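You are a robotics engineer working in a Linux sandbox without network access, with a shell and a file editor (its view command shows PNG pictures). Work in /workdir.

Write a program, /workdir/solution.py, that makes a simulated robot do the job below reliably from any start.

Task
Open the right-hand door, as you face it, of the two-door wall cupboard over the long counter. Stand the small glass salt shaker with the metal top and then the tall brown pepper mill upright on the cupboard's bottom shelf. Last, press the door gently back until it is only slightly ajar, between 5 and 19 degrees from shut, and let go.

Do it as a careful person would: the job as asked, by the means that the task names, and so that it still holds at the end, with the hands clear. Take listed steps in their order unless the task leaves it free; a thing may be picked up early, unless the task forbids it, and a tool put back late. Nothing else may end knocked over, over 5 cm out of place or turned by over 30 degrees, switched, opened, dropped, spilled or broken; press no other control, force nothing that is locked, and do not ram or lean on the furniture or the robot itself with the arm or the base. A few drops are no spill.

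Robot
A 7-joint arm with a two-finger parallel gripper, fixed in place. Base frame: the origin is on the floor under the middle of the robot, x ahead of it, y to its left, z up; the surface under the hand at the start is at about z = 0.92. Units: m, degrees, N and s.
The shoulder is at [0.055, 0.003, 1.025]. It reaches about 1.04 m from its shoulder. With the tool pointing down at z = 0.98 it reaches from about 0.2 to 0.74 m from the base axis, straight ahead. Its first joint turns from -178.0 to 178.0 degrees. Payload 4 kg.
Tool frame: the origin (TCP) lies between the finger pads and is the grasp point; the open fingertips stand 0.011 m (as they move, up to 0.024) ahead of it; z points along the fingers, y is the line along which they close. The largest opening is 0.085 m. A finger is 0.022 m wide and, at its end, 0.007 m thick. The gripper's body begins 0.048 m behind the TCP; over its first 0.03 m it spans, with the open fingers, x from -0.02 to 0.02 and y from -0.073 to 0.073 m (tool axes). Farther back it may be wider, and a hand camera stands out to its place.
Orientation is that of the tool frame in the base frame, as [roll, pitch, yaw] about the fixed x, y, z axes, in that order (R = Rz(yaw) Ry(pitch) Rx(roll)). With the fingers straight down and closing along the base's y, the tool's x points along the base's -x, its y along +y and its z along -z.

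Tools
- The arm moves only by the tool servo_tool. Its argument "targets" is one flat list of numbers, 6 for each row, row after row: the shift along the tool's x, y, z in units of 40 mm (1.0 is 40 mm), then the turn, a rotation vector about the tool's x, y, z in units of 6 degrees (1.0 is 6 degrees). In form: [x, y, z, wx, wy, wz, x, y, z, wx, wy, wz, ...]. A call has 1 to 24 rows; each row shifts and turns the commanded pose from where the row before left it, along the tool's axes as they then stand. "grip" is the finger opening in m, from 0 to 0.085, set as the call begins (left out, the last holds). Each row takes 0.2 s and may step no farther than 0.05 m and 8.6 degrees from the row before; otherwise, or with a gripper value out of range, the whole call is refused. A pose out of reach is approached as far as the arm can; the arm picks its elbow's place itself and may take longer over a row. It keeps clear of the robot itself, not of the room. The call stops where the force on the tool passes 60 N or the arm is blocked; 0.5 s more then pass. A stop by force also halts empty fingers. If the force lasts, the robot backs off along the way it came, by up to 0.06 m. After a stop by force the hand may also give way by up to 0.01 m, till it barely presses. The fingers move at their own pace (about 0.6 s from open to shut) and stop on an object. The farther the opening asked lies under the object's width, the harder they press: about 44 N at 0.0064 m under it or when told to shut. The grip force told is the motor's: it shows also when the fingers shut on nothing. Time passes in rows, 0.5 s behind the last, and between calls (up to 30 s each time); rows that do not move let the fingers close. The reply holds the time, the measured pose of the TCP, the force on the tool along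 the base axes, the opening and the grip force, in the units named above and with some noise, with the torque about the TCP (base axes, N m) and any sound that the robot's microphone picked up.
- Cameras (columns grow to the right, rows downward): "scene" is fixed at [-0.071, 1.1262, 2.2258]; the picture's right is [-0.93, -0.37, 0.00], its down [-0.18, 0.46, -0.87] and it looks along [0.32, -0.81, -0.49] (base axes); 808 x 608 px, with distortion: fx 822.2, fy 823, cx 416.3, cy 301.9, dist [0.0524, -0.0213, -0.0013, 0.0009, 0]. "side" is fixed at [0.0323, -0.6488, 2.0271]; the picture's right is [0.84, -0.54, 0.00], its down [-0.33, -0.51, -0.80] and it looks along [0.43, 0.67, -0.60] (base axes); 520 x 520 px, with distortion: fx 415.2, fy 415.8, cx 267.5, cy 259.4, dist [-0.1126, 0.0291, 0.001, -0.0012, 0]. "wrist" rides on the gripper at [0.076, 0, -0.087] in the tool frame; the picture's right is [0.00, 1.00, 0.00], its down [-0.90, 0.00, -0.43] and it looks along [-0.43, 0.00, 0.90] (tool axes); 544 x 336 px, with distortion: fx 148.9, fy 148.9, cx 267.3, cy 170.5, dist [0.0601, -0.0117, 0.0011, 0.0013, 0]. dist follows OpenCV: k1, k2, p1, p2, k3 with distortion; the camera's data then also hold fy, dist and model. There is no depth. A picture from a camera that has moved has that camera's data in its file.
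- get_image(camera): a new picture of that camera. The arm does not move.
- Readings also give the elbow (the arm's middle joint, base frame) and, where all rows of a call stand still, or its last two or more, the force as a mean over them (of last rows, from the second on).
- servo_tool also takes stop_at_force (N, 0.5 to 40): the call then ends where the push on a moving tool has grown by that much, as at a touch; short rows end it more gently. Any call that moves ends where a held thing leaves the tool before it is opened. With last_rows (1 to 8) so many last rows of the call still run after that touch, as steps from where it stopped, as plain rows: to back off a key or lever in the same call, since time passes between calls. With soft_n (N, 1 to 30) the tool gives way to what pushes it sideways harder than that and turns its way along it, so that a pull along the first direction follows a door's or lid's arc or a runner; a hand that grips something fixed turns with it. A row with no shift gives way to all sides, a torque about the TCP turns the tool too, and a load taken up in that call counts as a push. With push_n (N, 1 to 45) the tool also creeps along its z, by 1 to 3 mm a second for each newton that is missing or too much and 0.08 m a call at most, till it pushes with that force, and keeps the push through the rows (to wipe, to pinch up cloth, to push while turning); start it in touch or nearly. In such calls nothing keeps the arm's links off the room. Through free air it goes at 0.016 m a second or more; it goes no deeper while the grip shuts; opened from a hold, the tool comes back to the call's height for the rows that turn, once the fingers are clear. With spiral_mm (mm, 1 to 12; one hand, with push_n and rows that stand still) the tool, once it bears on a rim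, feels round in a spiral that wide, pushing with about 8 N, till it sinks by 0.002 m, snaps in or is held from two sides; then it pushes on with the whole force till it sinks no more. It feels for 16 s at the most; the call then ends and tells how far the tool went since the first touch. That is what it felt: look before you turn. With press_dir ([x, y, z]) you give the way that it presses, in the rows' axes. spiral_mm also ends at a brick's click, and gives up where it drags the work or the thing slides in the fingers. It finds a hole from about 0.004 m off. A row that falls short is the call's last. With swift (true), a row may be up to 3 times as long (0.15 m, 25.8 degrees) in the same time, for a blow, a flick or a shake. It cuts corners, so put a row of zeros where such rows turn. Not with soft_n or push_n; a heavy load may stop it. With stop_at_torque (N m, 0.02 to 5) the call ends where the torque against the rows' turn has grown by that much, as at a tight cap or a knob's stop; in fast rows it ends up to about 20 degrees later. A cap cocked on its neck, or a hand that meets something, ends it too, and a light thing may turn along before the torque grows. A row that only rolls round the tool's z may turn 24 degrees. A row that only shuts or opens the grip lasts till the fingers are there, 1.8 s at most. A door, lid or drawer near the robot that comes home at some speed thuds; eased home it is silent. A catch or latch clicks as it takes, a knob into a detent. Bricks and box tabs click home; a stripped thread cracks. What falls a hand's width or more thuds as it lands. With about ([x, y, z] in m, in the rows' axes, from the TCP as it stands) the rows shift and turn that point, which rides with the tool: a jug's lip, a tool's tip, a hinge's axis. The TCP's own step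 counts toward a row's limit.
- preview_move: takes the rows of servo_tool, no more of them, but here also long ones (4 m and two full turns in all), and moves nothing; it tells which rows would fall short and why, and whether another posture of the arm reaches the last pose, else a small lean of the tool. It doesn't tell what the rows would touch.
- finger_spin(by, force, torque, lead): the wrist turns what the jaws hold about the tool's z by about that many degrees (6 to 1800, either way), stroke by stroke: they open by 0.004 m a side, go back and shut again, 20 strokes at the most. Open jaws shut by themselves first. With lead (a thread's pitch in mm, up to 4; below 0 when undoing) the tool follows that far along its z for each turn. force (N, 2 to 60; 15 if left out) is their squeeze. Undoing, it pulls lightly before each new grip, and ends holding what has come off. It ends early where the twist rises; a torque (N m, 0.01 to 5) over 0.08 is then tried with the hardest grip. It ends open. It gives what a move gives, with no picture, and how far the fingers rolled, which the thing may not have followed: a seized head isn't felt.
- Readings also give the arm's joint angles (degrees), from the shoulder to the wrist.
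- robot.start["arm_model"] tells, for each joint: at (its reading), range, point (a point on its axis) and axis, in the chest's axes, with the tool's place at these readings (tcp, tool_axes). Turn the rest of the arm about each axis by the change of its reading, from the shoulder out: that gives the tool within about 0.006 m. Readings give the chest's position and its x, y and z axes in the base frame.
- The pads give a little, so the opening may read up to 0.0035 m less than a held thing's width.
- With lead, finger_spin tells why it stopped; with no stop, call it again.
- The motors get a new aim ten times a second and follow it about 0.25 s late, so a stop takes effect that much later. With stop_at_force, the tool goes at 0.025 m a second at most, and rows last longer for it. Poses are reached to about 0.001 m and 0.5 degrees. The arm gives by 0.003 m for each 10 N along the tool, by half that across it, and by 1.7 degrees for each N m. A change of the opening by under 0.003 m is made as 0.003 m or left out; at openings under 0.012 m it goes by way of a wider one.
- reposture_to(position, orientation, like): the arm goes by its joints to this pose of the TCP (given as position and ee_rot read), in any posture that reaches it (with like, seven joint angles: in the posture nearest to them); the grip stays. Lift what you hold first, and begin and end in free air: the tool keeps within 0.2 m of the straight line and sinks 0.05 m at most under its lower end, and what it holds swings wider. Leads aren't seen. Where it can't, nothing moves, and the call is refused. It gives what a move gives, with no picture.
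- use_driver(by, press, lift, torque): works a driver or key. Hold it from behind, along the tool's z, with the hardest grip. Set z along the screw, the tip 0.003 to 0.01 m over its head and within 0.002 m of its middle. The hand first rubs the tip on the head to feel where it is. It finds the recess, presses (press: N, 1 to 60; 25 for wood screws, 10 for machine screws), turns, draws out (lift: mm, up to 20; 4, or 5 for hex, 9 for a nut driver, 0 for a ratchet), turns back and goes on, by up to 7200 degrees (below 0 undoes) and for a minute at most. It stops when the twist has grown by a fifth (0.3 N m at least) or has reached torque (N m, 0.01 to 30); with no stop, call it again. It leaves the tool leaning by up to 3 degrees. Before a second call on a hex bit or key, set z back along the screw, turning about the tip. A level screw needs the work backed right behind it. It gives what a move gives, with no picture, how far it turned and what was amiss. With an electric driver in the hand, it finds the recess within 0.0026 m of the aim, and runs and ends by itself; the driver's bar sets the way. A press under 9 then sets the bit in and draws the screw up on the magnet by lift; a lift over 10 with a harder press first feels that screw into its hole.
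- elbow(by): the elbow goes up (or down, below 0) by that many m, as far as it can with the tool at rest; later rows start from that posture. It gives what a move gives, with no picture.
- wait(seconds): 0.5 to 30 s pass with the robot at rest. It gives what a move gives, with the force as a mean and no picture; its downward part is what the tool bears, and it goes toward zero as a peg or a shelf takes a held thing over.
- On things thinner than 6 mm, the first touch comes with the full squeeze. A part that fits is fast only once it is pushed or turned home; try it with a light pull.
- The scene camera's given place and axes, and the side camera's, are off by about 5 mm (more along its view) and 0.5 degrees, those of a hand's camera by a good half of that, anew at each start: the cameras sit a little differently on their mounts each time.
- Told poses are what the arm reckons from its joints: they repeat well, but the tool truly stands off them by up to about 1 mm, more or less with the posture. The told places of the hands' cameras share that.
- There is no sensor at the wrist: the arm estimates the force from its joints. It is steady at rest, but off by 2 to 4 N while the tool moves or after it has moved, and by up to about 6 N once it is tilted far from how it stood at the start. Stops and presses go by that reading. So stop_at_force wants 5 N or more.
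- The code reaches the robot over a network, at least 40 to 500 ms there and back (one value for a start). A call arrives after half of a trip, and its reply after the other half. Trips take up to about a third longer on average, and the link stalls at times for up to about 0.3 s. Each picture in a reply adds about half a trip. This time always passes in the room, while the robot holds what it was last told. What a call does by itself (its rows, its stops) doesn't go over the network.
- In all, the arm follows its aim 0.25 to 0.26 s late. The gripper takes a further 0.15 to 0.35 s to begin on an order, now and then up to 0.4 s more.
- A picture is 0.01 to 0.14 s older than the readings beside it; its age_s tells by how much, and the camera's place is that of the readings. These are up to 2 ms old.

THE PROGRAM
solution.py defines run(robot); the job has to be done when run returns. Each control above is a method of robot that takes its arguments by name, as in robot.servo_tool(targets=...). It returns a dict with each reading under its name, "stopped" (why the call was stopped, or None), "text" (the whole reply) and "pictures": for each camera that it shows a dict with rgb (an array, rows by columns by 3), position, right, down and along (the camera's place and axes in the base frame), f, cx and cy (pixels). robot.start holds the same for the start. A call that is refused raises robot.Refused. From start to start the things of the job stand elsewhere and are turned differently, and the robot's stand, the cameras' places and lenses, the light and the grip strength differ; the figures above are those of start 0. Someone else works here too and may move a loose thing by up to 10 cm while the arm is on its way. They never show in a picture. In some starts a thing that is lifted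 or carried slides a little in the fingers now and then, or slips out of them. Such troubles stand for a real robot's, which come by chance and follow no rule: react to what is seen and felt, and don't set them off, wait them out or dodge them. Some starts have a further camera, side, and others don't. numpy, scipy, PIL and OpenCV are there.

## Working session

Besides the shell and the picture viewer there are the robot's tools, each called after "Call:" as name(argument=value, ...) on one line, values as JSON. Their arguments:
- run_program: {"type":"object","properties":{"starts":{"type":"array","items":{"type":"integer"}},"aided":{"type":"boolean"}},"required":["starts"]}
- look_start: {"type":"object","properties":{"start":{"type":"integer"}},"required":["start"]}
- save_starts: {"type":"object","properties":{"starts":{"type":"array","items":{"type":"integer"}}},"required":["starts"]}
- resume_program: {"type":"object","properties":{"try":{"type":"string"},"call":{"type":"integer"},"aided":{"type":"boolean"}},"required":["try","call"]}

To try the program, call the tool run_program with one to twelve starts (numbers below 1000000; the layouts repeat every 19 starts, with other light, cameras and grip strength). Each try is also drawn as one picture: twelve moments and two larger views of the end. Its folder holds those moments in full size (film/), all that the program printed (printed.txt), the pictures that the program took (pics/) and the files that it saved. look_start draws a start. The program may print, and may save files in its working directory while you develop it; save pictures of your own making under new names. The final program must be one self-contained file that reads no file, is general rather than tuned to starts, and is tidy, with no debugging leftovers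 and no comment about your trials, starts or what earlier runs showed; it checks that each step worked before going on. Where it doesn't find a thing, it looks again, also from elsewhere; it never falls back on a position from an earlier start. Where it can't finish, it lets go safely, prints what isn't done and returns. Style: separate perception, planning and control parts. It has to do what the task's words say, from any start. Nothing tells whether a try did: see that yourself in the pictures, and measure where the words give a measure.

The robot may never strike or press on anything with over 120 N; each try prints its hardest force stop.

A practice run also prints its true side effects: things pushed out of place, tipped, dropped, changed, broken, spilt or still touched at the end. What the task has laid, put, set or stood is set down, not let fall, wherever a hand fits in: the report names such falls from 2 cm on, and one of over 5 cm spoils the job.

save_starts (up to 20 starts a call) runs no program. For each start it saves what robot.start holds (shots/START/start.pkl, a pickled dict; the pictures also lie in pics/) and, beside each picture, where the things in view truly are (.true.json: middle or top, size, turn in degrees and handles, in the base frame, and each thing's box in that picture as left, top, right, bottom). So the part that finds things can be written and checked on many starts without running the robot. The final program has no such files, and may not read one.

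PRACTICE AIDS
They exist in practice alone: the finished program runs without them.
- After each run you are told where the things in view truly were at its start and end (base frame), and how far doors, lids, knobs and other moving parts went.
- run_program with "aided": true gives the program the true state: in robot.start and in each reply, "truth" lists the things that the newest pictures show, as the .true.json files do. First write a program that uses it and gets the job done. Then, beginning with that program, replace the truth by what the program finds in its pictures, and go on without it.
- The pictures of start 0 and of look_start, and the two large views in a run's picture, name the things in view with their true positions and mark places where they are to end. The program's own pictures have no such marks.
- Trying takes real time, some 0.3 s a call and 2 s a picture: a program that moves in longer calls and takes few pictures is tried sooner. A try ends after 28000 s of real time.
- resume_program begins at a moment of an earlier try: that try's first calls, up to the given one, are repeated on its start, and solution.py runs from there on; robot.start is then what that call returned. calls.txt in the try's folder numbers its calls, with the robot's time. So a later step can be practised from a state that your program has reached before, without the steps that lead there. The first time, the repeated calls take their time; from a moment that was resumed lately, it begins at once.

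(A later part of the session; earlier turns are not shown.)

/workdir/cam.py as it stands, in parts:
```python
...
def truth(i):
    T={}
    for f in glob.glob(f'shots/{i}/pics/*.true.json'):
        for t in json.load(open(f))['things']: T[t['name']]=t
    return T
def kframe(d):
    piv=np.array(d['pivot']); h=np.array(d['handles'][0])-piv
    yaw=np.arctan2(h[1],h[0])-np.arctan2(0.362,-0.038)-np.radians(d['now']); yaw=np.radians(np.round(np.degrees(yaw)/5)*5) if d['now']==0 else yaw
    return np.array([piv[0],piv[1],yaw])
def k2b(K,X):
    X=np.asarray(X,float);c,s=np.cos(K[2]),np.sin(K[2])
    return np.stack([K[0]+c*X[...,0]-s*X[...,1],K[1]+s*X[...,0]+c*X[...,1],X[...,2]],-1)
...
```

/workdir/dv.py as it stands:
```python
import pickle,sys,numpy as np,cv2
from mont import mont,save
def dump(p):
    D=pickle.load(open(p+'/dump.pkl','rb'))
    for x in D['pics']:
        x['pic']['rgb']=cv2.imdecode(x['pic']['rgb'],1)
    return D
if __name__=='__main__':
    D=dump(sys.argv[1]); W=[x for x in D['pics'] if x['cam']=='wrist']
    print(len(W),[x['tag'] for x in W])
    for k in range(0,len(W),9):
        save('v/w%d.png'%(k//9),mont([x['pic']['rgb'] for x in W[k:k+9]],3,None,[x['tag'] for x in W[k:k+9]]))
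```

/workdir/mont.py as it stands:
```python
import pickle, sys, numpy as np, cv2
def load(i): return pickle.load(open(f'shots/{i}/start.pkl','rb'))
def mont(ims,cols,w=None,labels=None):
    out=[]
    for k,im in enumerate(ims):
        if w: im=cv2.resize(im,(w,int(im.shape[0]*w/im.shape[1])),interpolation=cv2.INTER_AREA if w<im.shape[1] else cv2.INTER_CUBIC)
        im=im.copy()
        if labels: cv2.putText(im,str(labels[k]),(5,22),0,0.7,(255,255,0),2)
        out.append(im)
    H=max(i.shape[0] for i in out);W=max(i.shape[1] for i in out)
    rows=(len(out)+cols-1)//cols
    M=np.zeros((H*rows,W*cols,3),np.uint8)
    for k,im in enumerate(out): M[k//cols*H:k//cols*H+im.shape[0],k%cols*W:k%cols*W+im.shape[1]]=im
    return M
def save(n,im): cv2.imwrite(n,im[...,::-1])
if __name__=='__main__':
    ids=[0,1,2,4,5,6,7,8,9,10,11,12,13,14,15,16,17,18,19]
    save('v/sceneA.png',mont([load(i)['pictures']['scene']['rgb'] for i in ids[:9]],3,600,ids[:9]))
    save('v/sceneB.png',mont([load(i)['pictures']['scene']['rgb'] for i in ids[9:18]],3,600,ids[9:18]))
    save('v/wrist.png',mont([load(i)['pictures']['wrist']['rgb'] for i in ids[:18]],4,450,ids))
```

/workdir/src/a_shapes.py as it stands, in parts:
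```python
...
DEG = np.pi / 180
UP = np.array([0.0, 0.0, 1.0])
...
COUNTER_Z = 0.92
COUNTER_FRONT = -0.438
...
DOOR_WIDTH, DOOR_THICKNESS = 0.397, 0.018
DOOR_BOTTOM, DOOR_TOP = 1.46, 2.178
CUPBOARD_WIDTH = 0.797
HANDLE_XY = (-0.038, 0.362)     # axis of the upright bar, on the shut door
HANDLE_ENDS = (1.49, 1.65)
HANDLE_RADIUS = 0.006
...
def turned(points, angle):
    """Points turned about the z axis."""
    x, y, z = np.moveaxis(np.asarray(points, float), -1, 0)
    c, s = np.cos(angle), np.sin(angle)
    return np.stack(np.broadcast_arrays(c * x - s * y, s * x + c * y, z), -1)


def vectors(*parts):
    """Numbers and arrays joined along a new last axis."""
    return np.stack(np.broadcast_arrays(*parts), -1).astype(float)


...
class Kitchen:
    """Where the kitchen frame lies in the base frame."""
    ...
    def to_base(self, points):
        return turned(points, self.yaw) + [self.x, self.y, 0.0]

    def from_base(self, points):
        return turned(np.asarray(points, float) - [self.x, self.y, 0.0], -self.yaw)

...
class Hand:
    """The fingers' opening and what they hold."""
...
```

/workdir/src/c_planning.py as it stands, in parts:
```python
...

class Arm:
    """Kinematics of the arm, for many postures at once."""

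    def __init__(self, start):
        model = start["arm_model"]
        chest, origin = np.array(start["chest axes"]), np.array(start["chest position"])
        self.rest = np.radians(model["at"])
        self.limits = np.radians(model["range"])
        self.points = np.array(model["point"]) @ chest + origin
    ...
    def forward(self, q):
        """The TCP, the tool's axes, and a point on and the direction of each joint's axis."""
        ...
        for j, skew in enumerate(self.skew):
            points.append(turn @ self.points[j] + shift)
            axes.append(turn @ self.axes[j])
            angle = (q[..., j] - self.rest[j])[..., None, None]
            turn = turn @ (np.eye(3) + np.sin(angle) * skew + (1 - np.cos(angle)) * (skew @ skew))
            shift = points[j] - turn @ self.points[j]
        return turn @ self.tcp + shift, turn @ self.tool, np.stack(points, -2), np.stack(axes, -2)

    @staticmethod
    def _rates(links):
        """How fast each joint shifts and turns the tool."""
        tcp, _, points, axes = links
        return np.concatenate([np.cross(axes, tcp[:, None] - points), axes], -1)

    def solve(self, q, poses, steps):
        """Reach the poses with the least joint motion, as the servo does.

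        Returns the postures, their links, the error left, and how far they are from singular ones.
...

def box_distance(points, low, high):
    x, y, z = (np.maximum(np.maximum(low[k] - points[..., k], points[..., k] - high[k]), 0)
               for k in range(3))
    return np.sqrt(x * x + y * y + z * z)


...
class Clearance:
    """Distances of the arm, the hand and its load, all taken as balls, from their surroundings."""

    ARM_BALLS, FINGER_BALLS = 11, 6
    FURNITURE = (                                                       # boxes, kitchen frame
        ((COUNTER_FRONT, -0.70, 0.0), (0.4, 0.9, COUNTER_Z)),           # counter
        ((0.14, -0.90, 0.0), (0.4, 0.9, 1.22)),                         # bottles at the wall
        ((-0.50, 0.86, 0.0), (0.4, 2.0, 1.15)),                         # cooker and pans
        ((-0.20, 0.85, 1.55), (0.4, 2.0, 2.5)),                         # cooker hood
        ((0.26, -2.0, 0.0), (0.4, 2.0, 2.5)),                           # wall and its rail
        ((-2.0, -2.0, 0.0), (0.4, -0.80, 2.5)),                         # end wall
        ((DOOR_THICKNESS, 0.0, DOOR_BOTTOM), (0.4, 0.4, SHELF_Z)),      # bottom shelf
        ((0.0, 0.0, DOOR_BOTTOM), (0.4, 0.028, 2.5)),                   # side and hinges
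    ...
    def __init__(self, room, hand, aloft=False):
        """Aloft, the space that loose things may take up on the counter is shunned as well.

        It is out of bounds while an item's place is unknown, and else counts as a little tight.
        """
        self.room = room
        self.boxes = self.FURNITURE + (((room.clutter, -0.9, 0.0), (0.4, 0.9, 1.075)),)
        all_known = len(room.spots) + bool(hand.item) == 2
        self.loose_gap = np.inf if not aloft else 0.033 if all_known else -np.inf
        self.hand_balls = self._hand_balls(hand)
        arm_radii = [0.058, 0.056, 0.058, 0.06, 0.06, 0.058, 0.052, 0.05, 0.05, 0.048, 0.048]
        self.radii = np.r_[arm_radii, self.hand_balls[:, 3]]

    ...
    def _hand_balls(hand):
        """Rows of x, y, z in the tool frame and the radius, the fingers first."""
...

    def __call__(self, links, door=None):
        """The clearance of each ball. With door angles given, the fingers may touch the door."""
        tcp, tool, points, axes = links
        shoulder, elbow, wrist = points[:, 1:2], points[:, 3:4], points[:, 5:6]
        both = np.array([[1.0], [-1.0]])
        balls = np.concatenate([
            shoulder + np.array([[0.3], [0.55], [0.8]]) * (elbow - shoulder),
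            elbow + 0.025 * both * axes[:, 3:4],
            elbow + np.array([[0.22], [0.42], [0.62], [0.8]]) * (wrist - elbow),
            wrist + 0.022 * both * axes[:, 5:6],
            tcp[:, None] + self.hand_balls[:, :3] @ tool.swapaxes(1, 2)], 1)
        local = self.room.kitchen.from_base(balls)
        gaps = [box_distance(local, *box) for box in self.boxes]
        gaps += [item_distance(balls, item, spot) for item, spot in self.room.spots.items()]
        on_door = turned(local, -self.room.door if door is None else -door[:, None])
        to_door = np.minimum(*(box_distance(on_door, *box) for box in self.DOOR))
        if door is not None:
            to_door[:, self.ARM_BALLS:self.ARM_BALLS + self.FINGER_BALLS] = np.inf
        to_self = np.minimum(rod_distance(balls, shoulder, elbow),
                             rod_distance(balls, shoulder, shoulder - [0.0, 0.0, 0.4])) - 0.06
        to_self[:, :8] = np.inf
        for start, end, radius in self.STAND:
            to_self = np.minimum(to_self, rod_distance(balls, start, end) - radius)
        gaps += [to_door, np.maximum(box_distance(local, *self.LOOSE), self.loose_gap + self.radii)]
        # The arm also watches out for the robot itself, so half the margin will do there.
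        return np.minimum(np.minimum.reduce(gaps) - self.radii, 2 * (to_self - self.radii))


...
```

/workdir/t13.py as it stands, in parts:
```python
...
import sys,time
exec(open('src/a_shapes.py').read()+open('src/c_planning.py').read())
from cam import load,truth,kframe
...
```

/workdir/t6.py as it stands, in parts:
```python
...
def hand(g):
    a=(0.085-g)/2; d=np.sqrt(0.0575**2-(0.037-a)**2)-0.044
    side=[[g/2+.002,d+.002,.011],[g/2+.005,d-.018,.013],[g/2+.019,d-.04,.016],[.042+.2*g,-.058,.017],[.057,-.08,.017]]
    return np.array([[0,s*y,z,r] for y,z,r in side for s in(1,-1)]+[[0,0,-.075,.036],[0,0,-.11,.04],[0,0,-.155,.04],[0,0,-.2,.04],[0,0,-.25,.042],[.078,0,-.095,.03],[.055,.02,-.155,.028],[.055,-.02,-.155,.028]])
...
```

View /workdir/v/side.png

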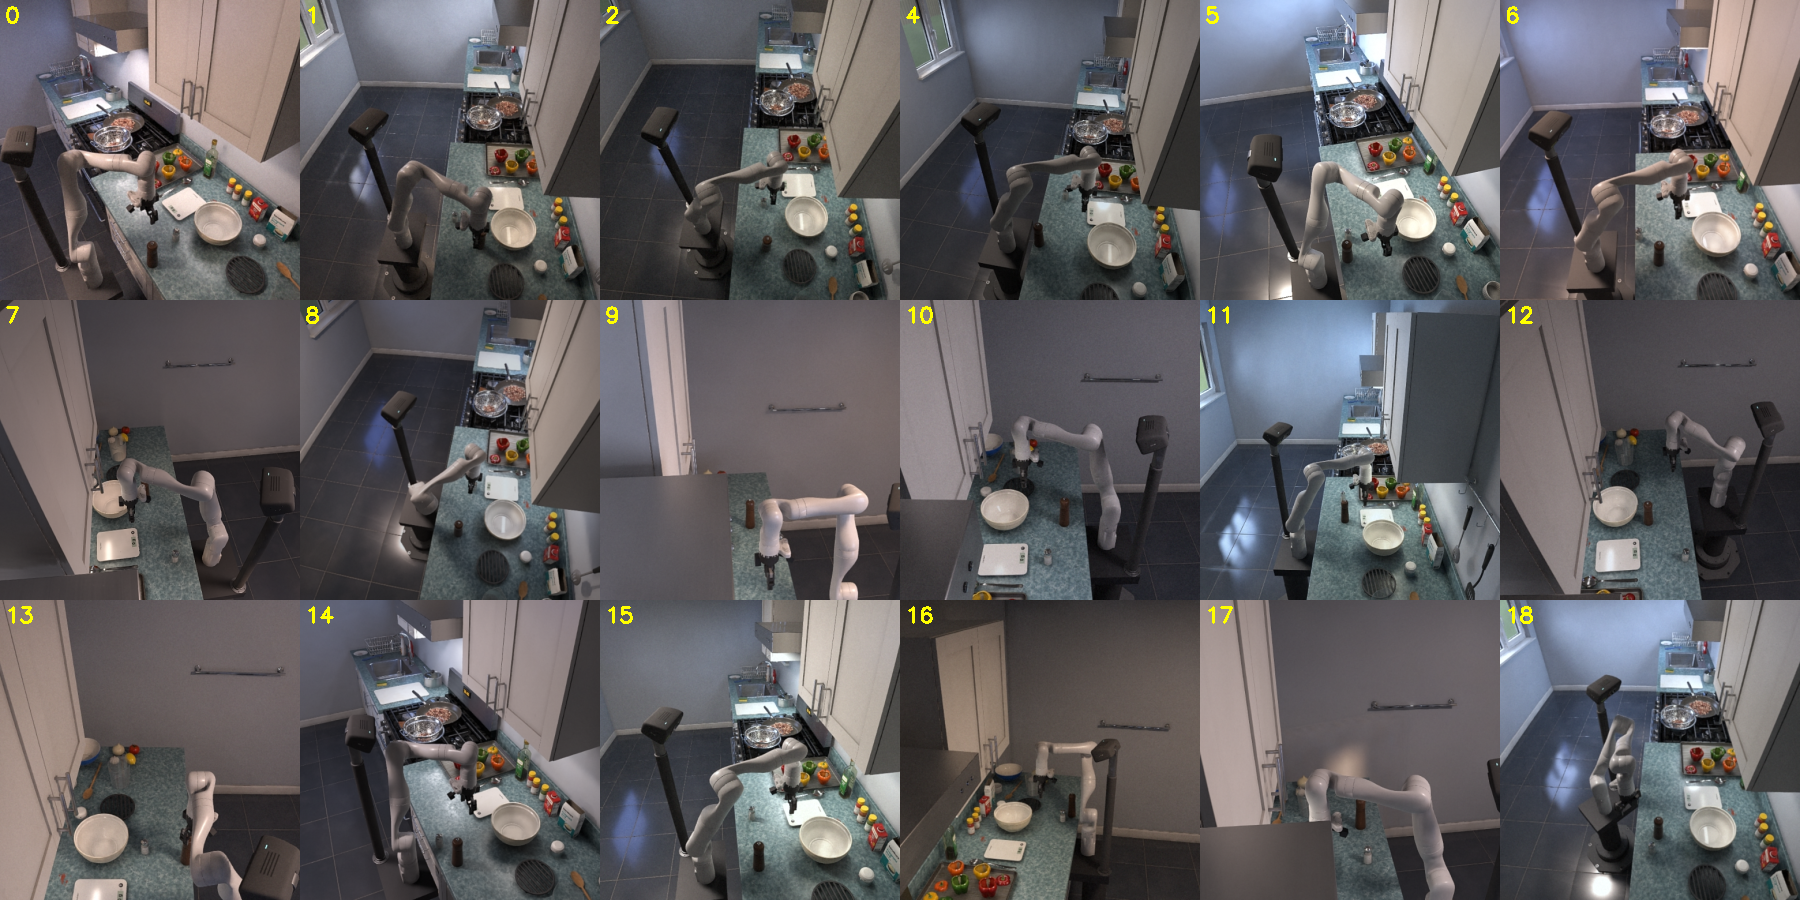

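```bash
cd /workdir && python3 - <<'E'
import re
s=open('src/a_shapes.py').read(); p=open('src/c_planning.py').read()
# move the kinematics and the ball model to the shapes part
i=p.index('class Arm:'); j=p.index('def box_distance')
arm=p[i:j]; p=p[:i]+p[j:]
i=p.index('    @staticmethod\n    def _hand_balls'); j=p.index('    def __call__(self, links, door=None)')
p=p[:i]+p[j:]
i=p.index('        tcp, tool, points, axes = links\n        shoulder, elbow, wrist'); j=p.index('        local = self.room.kitchen.from_base(balls)')
p=p[:i]+'        balls, shoulder, elbow = self.body.centres(links), links[2][:, 1:2], links[2][:, 3:4]\n'+p[j:]
i=p.index('        self.hand_balls = self._hand_balls(hand)'); j=p.index('    def __call__(self, links, door=None)')
p=p[:i]+'        self.body = Body(hand)\n        self.radii = self.body.radii\n\n'+p[j:]
p=p.replace('    ARM_BALLS, FINGER_BALLS = 11, 6\n','').replace('self.ARM_BALLS:self.ARM_BALLS + self.FINGER_BALLS','Body.FINGERS')
s+='\n\n'+arm+'''class Body:
    """The arm, the hand and its load as a set of balls."""

    ARM_RADII = (0.058, 0.056, 0.058, 0.06, 0.06, 0.058, 0.052, 0.05, 0.05, 0.048, 0.048)
    FINGERS = slice(11, 17)

    def __init__(self, hand):
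        half = hand.gap / 2
        advance = np.sqrt(0.0575 ** 2 - (half - 0.0055) ** 2) - 0.044
        finger = [(half + 0.002, advance + 0.002, 0.011), (half + 0.004, advance - 0.018, 0.012),
                  (half + 0.017, advance - 0.040, 0.015), (0.04 + 0.4 * half, -0.058, 0.016),
                  (0.056, -0.08, 0.016)]
        balls = [(0.0, side * y, z, r) for y, z, r in finger for side in (1, -1)]
        balls += [(0.0, 0.0, -0.08, 0.035), (0.0, 0.0, -0.12, 0.039), (0.0, 0.0, -0.165, 0.039),
                  (0.0, 0.0, -0.21, 0.04), (0.0, 0.0, -0.255, 0.05), (-0.035, 0.0, -0.1, 0.023),
                  (0.076, 0.0, -0.095, 0.026), (0.055, 0.025, -0.148, 0.027), (0.055, -0.025, -0.148, 0.027)]
        if hand.item:
            up, r = np.array([np.cos(hand.dip), 0.0, -np.sin(hand.dip)]), hand.item.radius
            balls += [(*(h - hand.drop) * up, r) for h in np.linspace(r, hand.item.height - r, 5)]
        self.on_tool = np.array(balls)[:, :3]
        self.radii = np.r_[self.ARM_RADII, np.array(balls)[:, 3]]

    def centres(self, links):
        tcp, tool, points, axes = links
        shoulder, elbow, wrist = points[:, 1:2], points[:, 3:4], points[:, 5:6]
        both = np.array([[1.0], [-1.0]])
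        return np.concatenate([
            shoulder + np.array([[0.3], [0.55], [0.8]]) * (elbow - shoulder),
            elbow + 0.025 * both * axes[:, 3:4],
            elbow + np.array([[0.22], [0.42], [0.62], [0.8]]) * (wrist - elbow),
            wrist + 0.022 * both * axes[:, 5:6],
            tcp[:, None] + self.on_tool @ tool.swapaxes(1, 2)], 1)
'''
open('src/a_shapes.py','w').write(s); open('src/c_planning.py','w').write(p)
E
python3 -c "
from cam import *
import collections
ids=[0,1,2]+list(range(4,22))+list(range(23,41))
print(collections.Counter((n,p.get('model'),p['rgb'].shape,round(p['f']) if n=='wrist' else 0) for i in ids for n,p in load(i)['pictures'].items()))
from dv import dump
D=dump('runs/007_start42')
print([ (x['tag'],x['cam']) for x in D['pics']])
x=D['pics'][10]; print(x['truth']['salt shaker'], x['truth']['right pantry cupboard door'])
print(x['reading'].keys())
D=dump('runs/007_start39'); print(D['pics'][-1]['truth']['salt shaker'],D['pics'][-1]['truth']['pepper mill'])
W=[x for x in dump('runs/007_start42')['pics'] if x['cam']=='wrist']
save('v/w0.png',mont([x['pic']['rgb'] for x in W[1:21]],4,480,[x['tag'] for x in W[1:21]]))
"
```

```text
Counter({('scene', 'radial', (608, 808, 3), 0): 39, ('wrist', 'radial', (336, 544, 3), 149): 39, ('side', 'radial', (520, 520, 3), 0): 39})
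[('start', 'scene'), ('start', 'wrist'), ('start', 'side'), ('cupboard', 'wrist'), ('handle_far', 'wrist'), ('handle_near', 'wrist'), ('opened', 'wrist'), ('opened', 'scene'), ('survey salt shaker', 'wrist'), ('survey salt shaker', 'scene'), ('pick_far salt shaker', 'wrist'), ('pick_near salt shaker', 'wrist'), ('pick_at salt shaker', 'wrist'), ('gripped salt shaker', 'wrist'), ('lifted salt shaker', 'wrist'), ('carried salt shaker', 'wrist'), ('over salt shaker', 'wrist'), ('placed salt shaker', 'wrist'), ('survey pepper mill', 'wrist'), ('survey pepper mill', 'scene'), ('pick_far pepper mill', 'wrist'), ('pick_near pepper mill', 'wrist'), ('pick_at pepper mill', 'wrist'), ('gripped pepper mill', 'wrist'), ('lifted pepper mill', 'wrist'), ('carried pepper mill', 'wrist'), ('over pepper mill', 'wrist'), ('placed pepper mill', 'wrist'), ('press_far', 'wrist'), ('pressed', 'wrist'), ('end', 'wrist'), ('end', 'scene')]
{'name': 'salt shaker', 'centre': [0.372, 0.289, 0.964], 'size': [0.042, 0.042, 0.088], 'yaw': -80.0, 'tilt': 0, 'foot_top_z': [0.92, 1.008]} {'name': 'right pantry cupboard door', 'centre': [0.47, -0.174, 1.818], 'handles': [[0.318, -0.247, 1.57]], 'moves': 'turns', 'axis': [0.0, 0.0, 1.0], 'pivot': [0.668, -0.148, 1.82], 'now': 99.7, 'shut_open': [0.0, 108.0]}
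dict_keys(['stopped', 'text', 't', 'position', 'ee_rot', 'force', 'wrist_torque', 'finger_gap', 'finger_force', 'joint angles', 'elbow', 'chest position', 'chest axes'])
{'name': 'salt shaker', 'centre': [0.407, 0.056, 0.939], 'size': [0.042, 0.042, 0.088], 'yaw': 176.0, 'tilt': 93, 'foot_top_z': [0.908, 0.97]} {'name': 'pepper mill', 'centre': [0.518, -0.065, 1.01], 'size': [0.056, 0.056, 0.18], 'yaw': 76.0, 'tilt': 0, 'foot_top_z': [0.92, 1.1]}
```

View /workdir/v/w0.png

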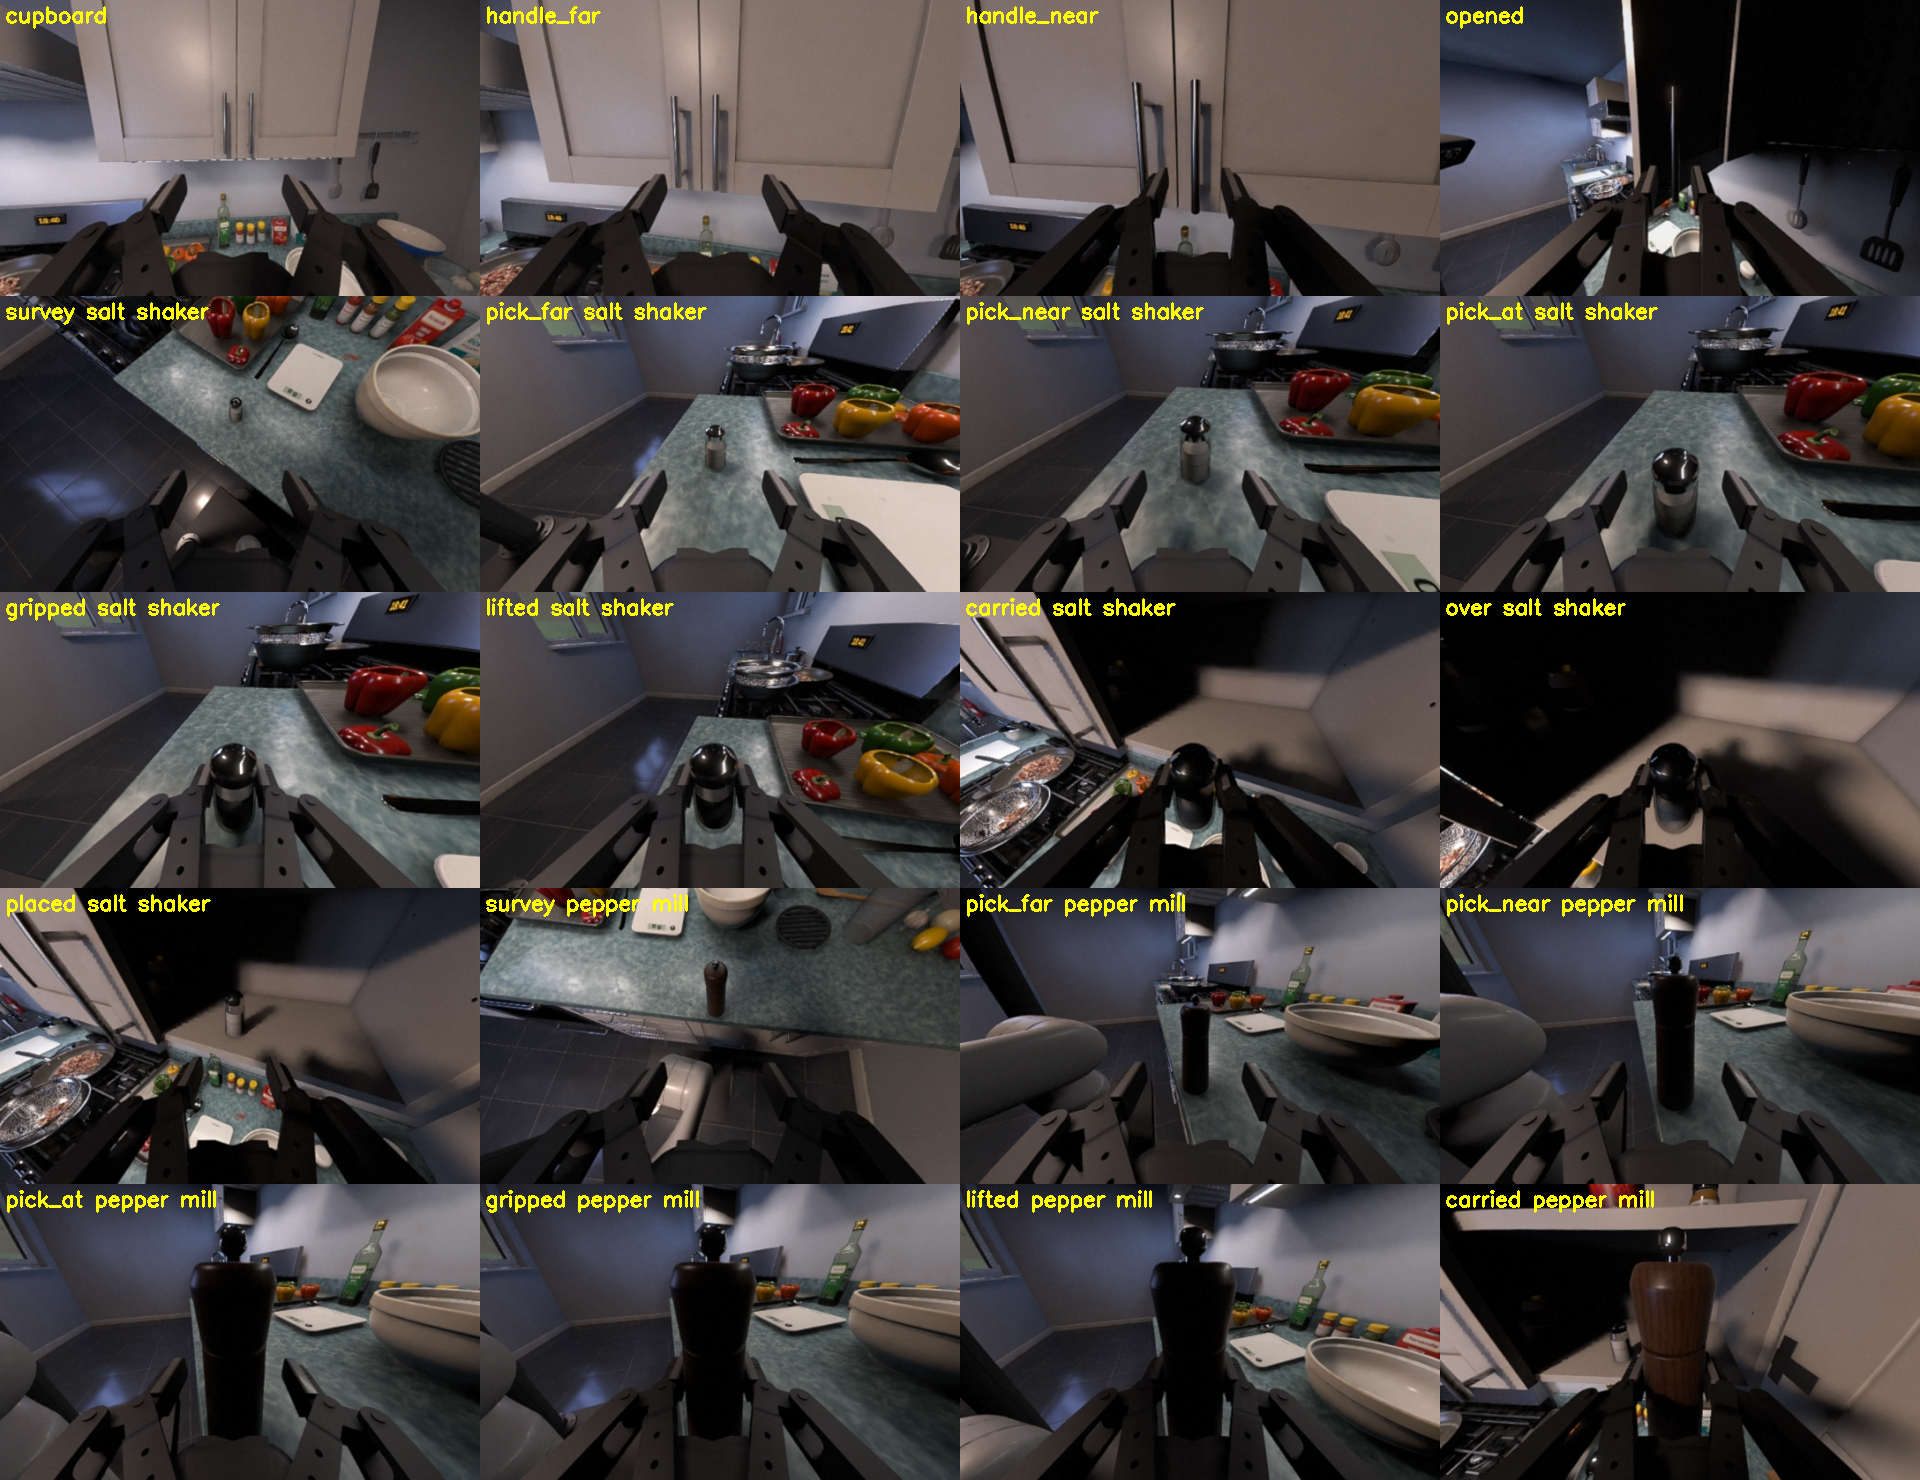

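```bash
cd /workdir && cat > src/b_perception.py <<'E'


# ======================================================================================
# Perception
# ======================================================================================

class Picture:
    """A camera's picture, made ready for matching outlines against it."""

    FINE, COARSE = 0.9, 2.2         # widths in pixels at which edges are looked for

    def __init__(self, data, centres, radii):
        """The balls given stand for the robot; what lies behind them is left out."""
        self.position = np.array(data["position"], float)
        self.axes = np.array([data["right"], data["down"], data["along"]], float)
        self.focal = np.array([data["f"], data.get("fy", data["f"])])
        self.centre = np.array([data["cx"], data["cy"]])
        height, width = data["rgb"].shape[:2]
        matrix = np.array([[self.focal[0], 0, self.centre[0]], [0, self.focal[1], self.centre[1]], [0, 0, 1]])
        maps = cv2.initUndistortRectifyMap(matrix, np.array(data.get("dist", np.zeros(5)), float), None, matrix,
                                           (width, height), cv2.CV_32FC1)
        rgb = cv2.remap(data["rgb"], *maps, cv2.INTER_CUBIC, borderMode=cv2.BORDER_REPLICATE)
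        red, green, blue = cv2.split(np.log(rgb.astype(np.float32) + 10))
        light, warmth, greenness = (red + green + blue) / 3, red - (green + blue) / 2, green - (red + blue) / 2
        reach = self._free_reach(width, height, centres, radii)
        reach[(maps[0] < 1) | (maps[0] > width - 2) | (maps[1] < 1) | (maps[1] > height - 2)] = 0
        self.colours = cv2.merge([cv2.GaussianBlur(layer, (0, 0), 1.0) for layer in (light, warmth, greenness)] + [reach])
        self.edges = {scale: cv2.merge([*self._edge_field([light, 1.5 * warmth], scale), reach])
                      for scale in (self.FINE, self.COARSE)}

    def _free_reach(self, width, height, centres, radii):
        """How far the camera sees at each pixel before it meets the robot."""
        pixels = np.stack(np.meshgrid(np.arange(1.5, width, 4), np.arange(1.5, height, 4)), -1)
        rays = np.concatenate([(pixels - self.centre) / self.focal, np.ones(pixels.shape[:2] + (1,))], -1) @ self.axes
        rays /= np.linalg.norm(rays, axis=-1, keepdims=True)
        offsets = centres - self.position
        along, outside = rays @ offsets.T, (offsets ** 2).sum(1) - radii ** 2
        reach = np.where((along > 0) & (along ** 2 > outside) & (outside > 0), along, 9.0).min(-1)
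        return cv2.resize(reach.astype(np.float32), (width, height), interpolation=cv2.INTER_NEAREST)

    @staticmethod
    def _edge_field(layers, scale):
        """Each pixel's edge as a vector at twice its direction, as long as the edge stands out nearby."""
        xx = yy = xy = 0.0
        for layer in layers:
            down, right = np.gradient(cv2.GaussianBlur(layer, (0, 0), scale) * scale)
            xx, yy, xy = xx + right * right, yy + down * down, xy + right * down
        norm = xx + yy + 1.5 * cv2.GaussianBlur(xx + yy, (0, 0), 4 * scale) + 0.008 ** 2
        return (yy - xx) / norm, -2 * xy / norm

    def _sample(self, layers, points):
        """The layers at the points, 0 where these are hidden; whether they are seen; their slopes to the camera."""
        local = (points - self.position) @ self.axes.T
        slopes = local[..., :2] / np.maximum(local[..., 2:], 1e-3)
        pixels = np.clip(slopes * self.focal + self.centre, -9, 9999).reshape(-1, 2).astype(np.float32)
        rows = np.pad(pixels, ((0, -len(pixels) % 512), (0, 0))).reshape(-1, 512, 2)
        values = cv2.remap(layers, rows, None, cv2.INTER_LINEAR).reshape(-1, layers.shape[2])[:len(pixels)]
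        values = values.reshape(local.shape[:-1] + (-1,))
        seen = (local[..., 2] > 0.01) & (values[..., -1] ** 2 > (local * local).sum(-1))
        return values[..., :-1] * seen[..., None], seen, slopes

    def colour(self, points):
        """Light, warmth and greenness at the points, and whether they are seen."""
        return self._sample(self.colours, points)[:2]

    def alignment(self, points, tangents, scale):
        """How well an edge runs through each point along its tangent, from -1 to 1, and whether it is seen."""
        edges, seen, slopes = self._sample(self.edges[scale], points)
        local = tangents @ self.axes.T
        right, down = np.moveaxis(local[..., :2] - slopes * local[..., 2:], -1, 0)
        both = right * right + down * down + 1e-12
        return (edges[..., 0] * (right * right - down * down) + edges[..., 1] * 2 * right * down) / both, seen


def unit(vector):
    return vector / (np.linalg.norm(vector, axis=-1, keepdims=True) + 1e-12)


def lattice(*axes):
    """All combinations of the values, one to a row."""
    return np.stack(np.meshgrid(*axes, indexing="ij"), -1).reshape(-1, len(axes))


def in_batches(score, guesses, size=2000):
    return np.concatenate([score(guesses[k:k + size]) for k in range(0, len(guesses), size)])


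def peaks(guesses, scores, apart, count):
    """The best guesses, each farther than apart from the better ones in one of its values."""
    scores, kept = scores.copy(), []
    while len(kept) < count and np.isfinite(scores).any():
        kept.append(guesses[scores.argmax()])
        scores[(np.abs(guesses - kept[-1]) <= apart).all(1)] = -np.inf
    return kept


def climb(score, guess, steps, rounds=4):
    """The best guess near the given one, and its score, by ever finer lattices."""
    offsets = lattice(*[np.linspace(-2, 2, 5) * step for step in steps])
    for _ in range(rounds):
        scores = score(guess + offsets)
        guess, offsets = guess + offsets[scores.argmax()], offsets / 2
    return guess, scores.max()


def strokes(*lines):
    """Points along straight lines, each given by its ends and a count, and the tangents there."""
    points = [np.linspace(first, last, count) for first, last, count in lines]
    tangents = [np.tile(unit(np.subtract(last, first)), (count, 1)) for first, last, count in lines]
    return np.concatenate(points), np.concatenate(tangents)


class CupboardFinder:
    """Finds the kitchen frame and the door's angle by the edges of the counter and the cupboard."""

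    FRAME, SEEN_TOP = 0.07, 2.0     # width of the doors' frames; height up to which edges are used

    @classmethod
    def _door_score(cls, picture, origins, yaws, mirrored, scale):
        """The match of a door with its hinge at the origins and its face along the yaws' y axis."""
        flip = np.array([1.0, -1.0 if mirrored else 1.0, 1.0])
        low, rail, top, inner = DOOR_BOTTOM, DOOR_BOTTOM + cls.FRAME, cls.SEEN_TOP, DOOR_WIDTH - cls.FRAME
        points, tangents = strokes(
            ((0, 0.01, low), (0, DOOR_WIDTH - 0.01, low), 16), ((0, cls.FRAME, rail), (0, inner, rail), 10),
            ((0, 0, low), (0, 0, top), 16), ((0, DOOR_WIDTH, low), (0, DOOR_WIDTH, top), 16),
            ((0, cls.FRAME, rail), (0, cls.FRAME, top), 10), ((0, inner, rail), (0, inner, top), 10))
        origins, yaws = origins[:, None], yaws[:, None]
        face = picture.alignment(origins + turned(points * flip, yaws), turned(tangents * flip, yaws), scale)[0]
        return np.hstack([face, cls._bar_score(picture, origins + turned([*HANDLE_XY, 0.0] * flip, yaws), scale)]).mean(1)

    @staticmethod
    def _bar_score(picture, feet, scale):
        """The match of points on both flanks of a handle's bar."""
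        aside = HANDLE_RADIUS * unit(np.cross(feet - picture.position, UP))
        bar = feet + np.linspace(*HANDLE_ENDS, 14)[1:-1, None] * UP
        return picture.alignment(np.hstack([bar + aside, bar - aside]), UP, scale)[0]

    @classmethod
    def _score(cls, pictures, guesses, scale):
        hinges, yaws = guesses * [1.0, 1.0, 0.0], guesses[:, 2]
        others = hinges + turned([0.0, CUPBOARD_WIDTH, 0.0], yaws)
        return sum(cls._door_score(picture, origins, yaws, mirrored, scale) / 2
                   for picture in pictures for origins, mirrored in ((hinges, False), (others, True)))

    @staticmethod
    def _counter_front(pictures):
        """The yaw of the green counter's front edge, and its distance from the base axis."""
        def score(guesses):
            line = turned(vectors(guesses[:, 1:], np.linspace(-0.8, 0.8, 60), COUNTER_Z), guesses[:, :1])
            across, total = turned([0.012, 0.0, 0.0], guesses[:, :1]), 0.0
            for picture in pictures:
                (on, seen_on), (off, seen_off) = picture.colour(line + across), picture.colour(line - across)
                total += (np.clip(on[..., 2] - off[..., 2], -0.08, 0.08) * (seen_on & seen_off)).mean(1)
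            return total
        guesses = lattice(np.arange(-90, 90) * DEG, np.arange(0.05, 0.6, 0.008))
        return guesses[in_batches(score, guesses).argmax()]

    @classmethod
    def kitchen(cls, pictures):
        """The kitchen frame, looked for everywhere, and how well it matches."""
        yaw, distance = cls._counter_front(pictures)
        guesses = lattice(distance - COUNTER_FRONT + np.arange(-3, 4) * 0.008, np.arange(-0.9, 0.5, 0.008),
                          yaw + np.arange(-2, 3) * DEG)
        guesses[:, :2] = turned(guesses, guesses[:, 2])[:, :2]
        return cls._best(pictures, guesses)

    @classmethod
    def refined(cls, picture, kitchen):
        """The kitchen frame from a close look at the shut doors, and how well it matches."""
        shifts = np.arange(-6, 7) * 0.007
        return cls._best([picture], lattice(kitchen.x + shifts, kitchen.y + shifts, kitchen.yaw + np.arange(-3, 4) * DEG))

    @classmethod
    def _best(cls, pictures, guesses):
        scores = in_batches(lambda batch: cls._score(pictures, batch, Picture.COARSE), guesses)
        guess, score = max((climb(lambda batch: cls._score(pictures, batch, Picture.FINE), guess, (0.004, 0.004, 0.5 * DEG))
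                            for guess in peaks(guesses, scores, (0.02, 0.02, 5 * DEG), 5)), key=lambda fit: fit[1])
        return Kitchen(*guess), score

    @classmethod
    def door(cls, pictures, kitchen):
        """The right door's angle, and how well it matches."""
        def score(angles, scale):
            hinges = np.tile([kitchen.x, kitchen.y, 0.0], (len(angles), 1))
            return sum(cls._door_score(picture, hinges, kitchen.yaw + angles, False, scale) for picture in pictures)
        angles = np.arange(-1, 112, 0.25) * DEG
        scores = (score(angles, Picture.FINE) + score(angles, Picture.COARSE)) / 2
        return angles[scores.argmax()], scores.max()
E
cat > pev.py <<'E'
import os; os.environ['OMP_NUM_THREADS']='1'
import sys,time,glob
exec(open('src/a_shapes.py').read()+open('src/b_perception.py').read())
cv2.setNumThreads(1)
from cam import load,truth,kframe
from dv import dump
from mont import mont,save
np.set_printoptions(precision=3,suppress=True,linewidth=220)
IDS=[0,1,2]+list(range(4,22))+list(range(23,41))
ARM=Arm(load(0))
def mk(data,reading):
    b=Body(Hand(reading['finger_gap'])); c=b.centres(ARM.forward(np.radians(reading['joint angles'])[None]))[0]
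    p=Picture(data,c,b.radii); p.data=data; return p
def kerr(K,T):
    T=Kitchen(*T); d=T.from_base(K.to_base([-0.038,0.362,0]))-[-0.038,0.362,0]; return np.r_[d[:2]*1000,np.degrees(K.yaw-T.yaw)].round(1)
RUNS=sorted(glob.glob('runs/007*'))
E
cat > p1.py <<'E'
exec(open('pev.py').read())
for i in IDS:
    st=load(i); T=kframe(truth(i)['right pantry cupboard door']); t=time.time()
    P={n:mk(d,st) for n,d in st['pictures'].items()}
    K,s=CupboardFinder.kitchen(list(P.values())); t=time.time()-t
    K2,s2=CupboardFinder.kitchen([P['scene'],P['wrist']])
    print(i,kerr(K,T),'%.2f'%s,'| no side',kerr(K2,T),'%.2f %.1fs'%(s2,t),flush=True)
E
cat > p2.py <<'E'
exec(open('pev.py').read())
for r in RUNS:
    D=dump(r); T=kframe(D['pics'][0]['truth']['right pantry cupboard door']); out=[]
    for x in D['pics']:
        if x['tag'] in('cupboard','handle_far','handle_near'):
            K,s=CupboardFinder.refined(mk(x['pic'],x['reading']),Kitchen(*(T+[0.012,-0.015,0.015]))); out.append('%s %.2f'%(kerr(K,T),s))
            if x['tag']=='cupboard': K0=K
        if x['tag'] in('opened','press_far','pressed','end'):
            a,s=CupboardFinder.door([mk(x['pic'],x['reading'])],K0); out.append('%s/%s %.0f %.2f'%(x['tag'][:7],x['cam'][0],np.degrees(a)-x['truth']['right pantry cupboard door']['now'],s))
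    print(r[-2:],' | '.join(out),flush=True)
E
(python3 p1.py > o1.txt 2>&1 & python3 p2.py > o2.txt 2>&1; wait); cat o1.txt o2.txt
```

```text
0 [16.3  0.4  0.2] 0.81 | no side [16.8 -0.1  0.2] 0.44 1.3s
1 [ 13.2 -20.2  -0.5] 0.51 | no side [  8.4 -15.   -0.1] 0.31 1.3s
2 [-4.7 -2.7 -0.4] 0.52 | no side [-20.6  15.3   0.2] 0.31 1.5s
4 [-6.   7.8  0.3] 0.60 | no side [  4.6 -14.3  -0.2] 0.37 1.1s
5 [-0.6  6.3  0.1] 0.55 | no side [ 4.6 44.2 -0.2] 0.24 1.5s
6 [-6.2 -0.6  0.2] 0.60 | no side [ 19.2 -35.1   0.1] 0.29 1.1s
7 [ 1.2 -1.1  0.1] 0.73 | no side [  47.5 -354.9  -34.6] 0.13 1.1s
8 [ -6.1 -14.   -0.1] 0.58 | no side [ -5.5 -15.   -0.2] 0.37 1.2s
9 [10.  21.7  0.1] 0.59 | no side [ 8.7 20.4  0.1] 0.40 1.2s
10 [3.3 3.4 0.2] 0.58 | no side [11.6 -1.3  0.5] 0.35 1.2s
11 [  9.9 -13.5  -0.1] 0.61 | no side [  8.5 -10.5   0. ] 0.42 1.2s
12 [ 1.4 -6.2  0.2] 0.59 | no side [-4.1 -3.3 -0.9] 0.39 1.1s
13 [-1.3 -3.6 -0.1] 0.54 | no side [ 2.7  6.6 -0.4] 0.30 1.2s
14 [17.7 19.3  1.2] 0.61 | no side [ 33.3 -14.3   1.1] 0.34 1.1s
15 [ 5. -1.  0.] 0.66 | no side [ 7.3 -2.9 -0.1] 0.38 1.1s
16 [11.6 -1.5  0.1] 0.57 | no side [ 158.7 -513.6   28.3] 0.18 1.2s
17 [ 0.4 -9.1 -0.2] 0.62 | no side [ -0.1 -10.3  -0.4] 0.38 1.2s
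18 [ 6.1 14.8  0.5] 0.58 | no side [8.3 8.7 0.4] 0.31 1.2s
19 [-7.7 -3.6 -0.5] 0.54 | no side [4.5 4.8 0.3] 0.34 1.1s
20 [-0.8  4.2  0.1] 0.68 | no side [ 4.8 -0.4 -0.1] 0.39 1.1s
21 [ 12.4 -14.5  -0.1] 0.67 | no side [-21.6  81.3  28.8] 0.15 1.1s
23 [  6.2 -12.2   0.4] 0.52 | no side [-2.9  6.   0.1] 0.26 1.1s
24 [ 3.2 -6.1  0.1] 0.68 | no side [ -3.5 -14.3  -0.3] 0.35 1.1s
25 [1.3 7.4 0.2] 0.61 | no side [0.3 9.9 0.2] 0.34 1.1s
26 [-7.2 -9.2 -0.4] 0.64 | no side [-3.4 -4.2 -0. ] 0.39 1.2s
27 [-2.   2.5  0. ] 0.54 | no side [-2.2 -1.3  0.5] 0.35 1.1s
28 [ -8.8 -10.2   0.5] 0.48 | no side [10.3 -9.4  0.2] 0.43 1.1s
29 [  4.7 -10.9  -0.2] 0.60 | no side [  4.6 -11.5   0.1] 0.39 1.1s
30 [ 13.6 -16.8   1.3] 0.57 | no side [-2.  -0.3 -0.3] 0.46 1.0s
31 [0.1 5.9 0.2] 0.69 | no side [-4.3  7.4  1.2] 0.39 1.1s
32 [5.8 5.9 0.2] 0.67 | no side [  57.6 -351.5  -32.1] 0.13 1.1s
33 [ 1.3 -4.4 -0.1] 0.59 | no side [ -7.2 -11.5  -0.9] 0.37 1.1s
34 [ 15.3 -20.7  -0.4] 0.65 | no side [ 14.9 -20.6  -0.4] 0.40 1.1s
35 [-4.7  9.2  0.3] 0.71 | no side [-1.8  3.9  0.1] 0.39 1.1s
36 [-1.2 -3.4 -0.1] 0.70 | no side [-1.4 -3.3 -0.2] 0.40 1.1s
37 [ 23.1 -25.5   0.5] 0.41 | no side [ 23.5 -26.9   0.5] 0.28 1.2s
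38 [4.6 1.  0.1] 0.70 | no side [ 4.9 -1.2  0.2] 0.31 1.1s
39 [-4.8 -2.1  0.1] 0.75 | no side [-4.8 -2.1  0.1] 0.39 1.1s
40 [ 10.  -18.1  -0.7] 0.54 | no side [53.1 28.5 22.6] 0.17 1.2s
39 [ 3.8  3.5 -0.8] 0.36 | [ 5.8  0.1 -0.2] 0.25 | [13.5  1.1 -0.1] 0.23 | opened/w 2 0.28 | opened/s -2 0.21
40 [ 7.8  6.5 -0.8] 0.39 | [ 6.4  3.6 -0.1] 0.27 | [ 3.8  2.3 -0.5] 0.22 | opened/w 1 0.31 | opened/s 5 0.27
42 [-0.8  4.5 -0.8] 0.36 | [-1.9  1.2 -0.3] 0.35 | [-5.   0.4 -0.6] 0.24 | opened/w -75 0.29 | opened/s -66 0.22 | press_f/w 1 0.17 | pressed/w -1 0.24 | end/w -1 0.34 | end/s 4 0.20
43 [37.2 22.   3. ] 0.33 | [4.3 0.2 0.4] 0.28 | [21.5  5.   2.5] 0.23 | opened/w -95 0.25 | opened/s 5 0.12
44 [ 0.7  2.4 -0.6] 0.36 | [ 1.6 -1.5 -0. ] 0.33 | [ 2.7 -1.5  0. ] 0.27 | opened/w 2 0.31 | opened/s -1 0.16
45 [-5.2 -8.5  0.7] 0.36 | [-7.6 -1.9 -0.1] 0.34 | [-6.9 -2.5 -0. ] 0.28 | opened/w -2 0.24 | opened/s -1 0.26
46 [-3.9 -0.5 -0. ] 0.34 | [1.  0.1 0.5] 0.35 | [-0.3 -0.7  0.4] 0.30 | opened/w 1 0.34 | opened/s 0 0.41 | press_f/w -1 0.31 | pressed/w -1 0.18 | end/w -0 0.32 | end/s 1 0.29
47 [-0.2  0.9  0.1] 0.39 | [3.2 3.3 0.4] 0.36 | [5.8 3.  0.7] 0.30 | opened/w -79 0.27 | opened/s -1 0.43 | press_f/w 1 0.28 | pressed/w 0 0.32 | end/w 0 0.39 | end/s -0 0.34
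48 [12.1  5.9  2. ] 0.28 | [34.7 15.8  4.1] 0.25 | [35.4 11.3  4.5] 0.20 | opened/w -8 0.28 | opened/s -0 0.11
49 [ 5.9 10.1 -0.1] 0.38 | [3.7 7.3 0.4] 0.38 | [4.3 6.7 0.4] 0.31 | opened/w -1 0.24 | opened/s 3 0.31 | press_f/w -3 0.24 | pressed/w 1 0.19 | end/w 1 0.30 | end/s -4 0.21
50 [ 0.1  4.7 -0.3] 0.40 | [0.3 0.9 0.1] 0.35 | [ 0.3 -0.1  0.1] 0.27 | opened/w 1 0.30 | opened/s 4 0.23
51 [ 3.7 -2.1  1. ] 0.37 | [5.8 5.  0.5] 0.35 | [4.4 4.4 0.4] 0.30 | opened/w -89 0.26 | opened/s -0 0.20 | press_f/w 3 0.23 | pressed/w 1 0.27 | end/w 2 0.32 | end/s 2 0.35
```

```bash
cd /workdir && cat > p3.py <<'E'
exec(open('pev.py').read())
from cam import line,k2b
ims=[]
for r,tag in (('43','cupboard'),('48','cupboard'),('48','handle_far'),('39','handle_near')):
    D=dump('runs/007_start'+r); T=kframe(D['pics'][0]['truth']['right pantry cupboard door'])
    x=[x for x in D['pics'] if x['tag']==tag][0]; c=x['pic']; s=3
    im=cv2.resize(c['rgb'],None,fx=s,fy=s,interpolation=cv2.INTER_CUBIC)
    for y in (0,.07,.327,.397,.4,.47,.727,.797):
        for z in np.arange(1.46,2.0,0.06): line(im,c,k2b(T,[0,y,z]),k2b(T,[0,y,z+.01]),s=s)
    for z in (1.46,1.53):
        for y in np.arange(0,.8,.06): line(im,c,k2b(T,[0,y,z]),k2b(T,[0,y+.01,z]),s=s)
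    for y in (.362,.435):
        for z in (1.49,1.57,1.64): line(im,c,k2b(T,[-.038,y,z]),k2b(T,[-.038,y,z+.01]),(255,0,0),s=s)
    ims.append(im[:700,300:1330])
save('v/a.png',mont(ims,2))
E
python3 p3.py
```

```text
(no output)
```

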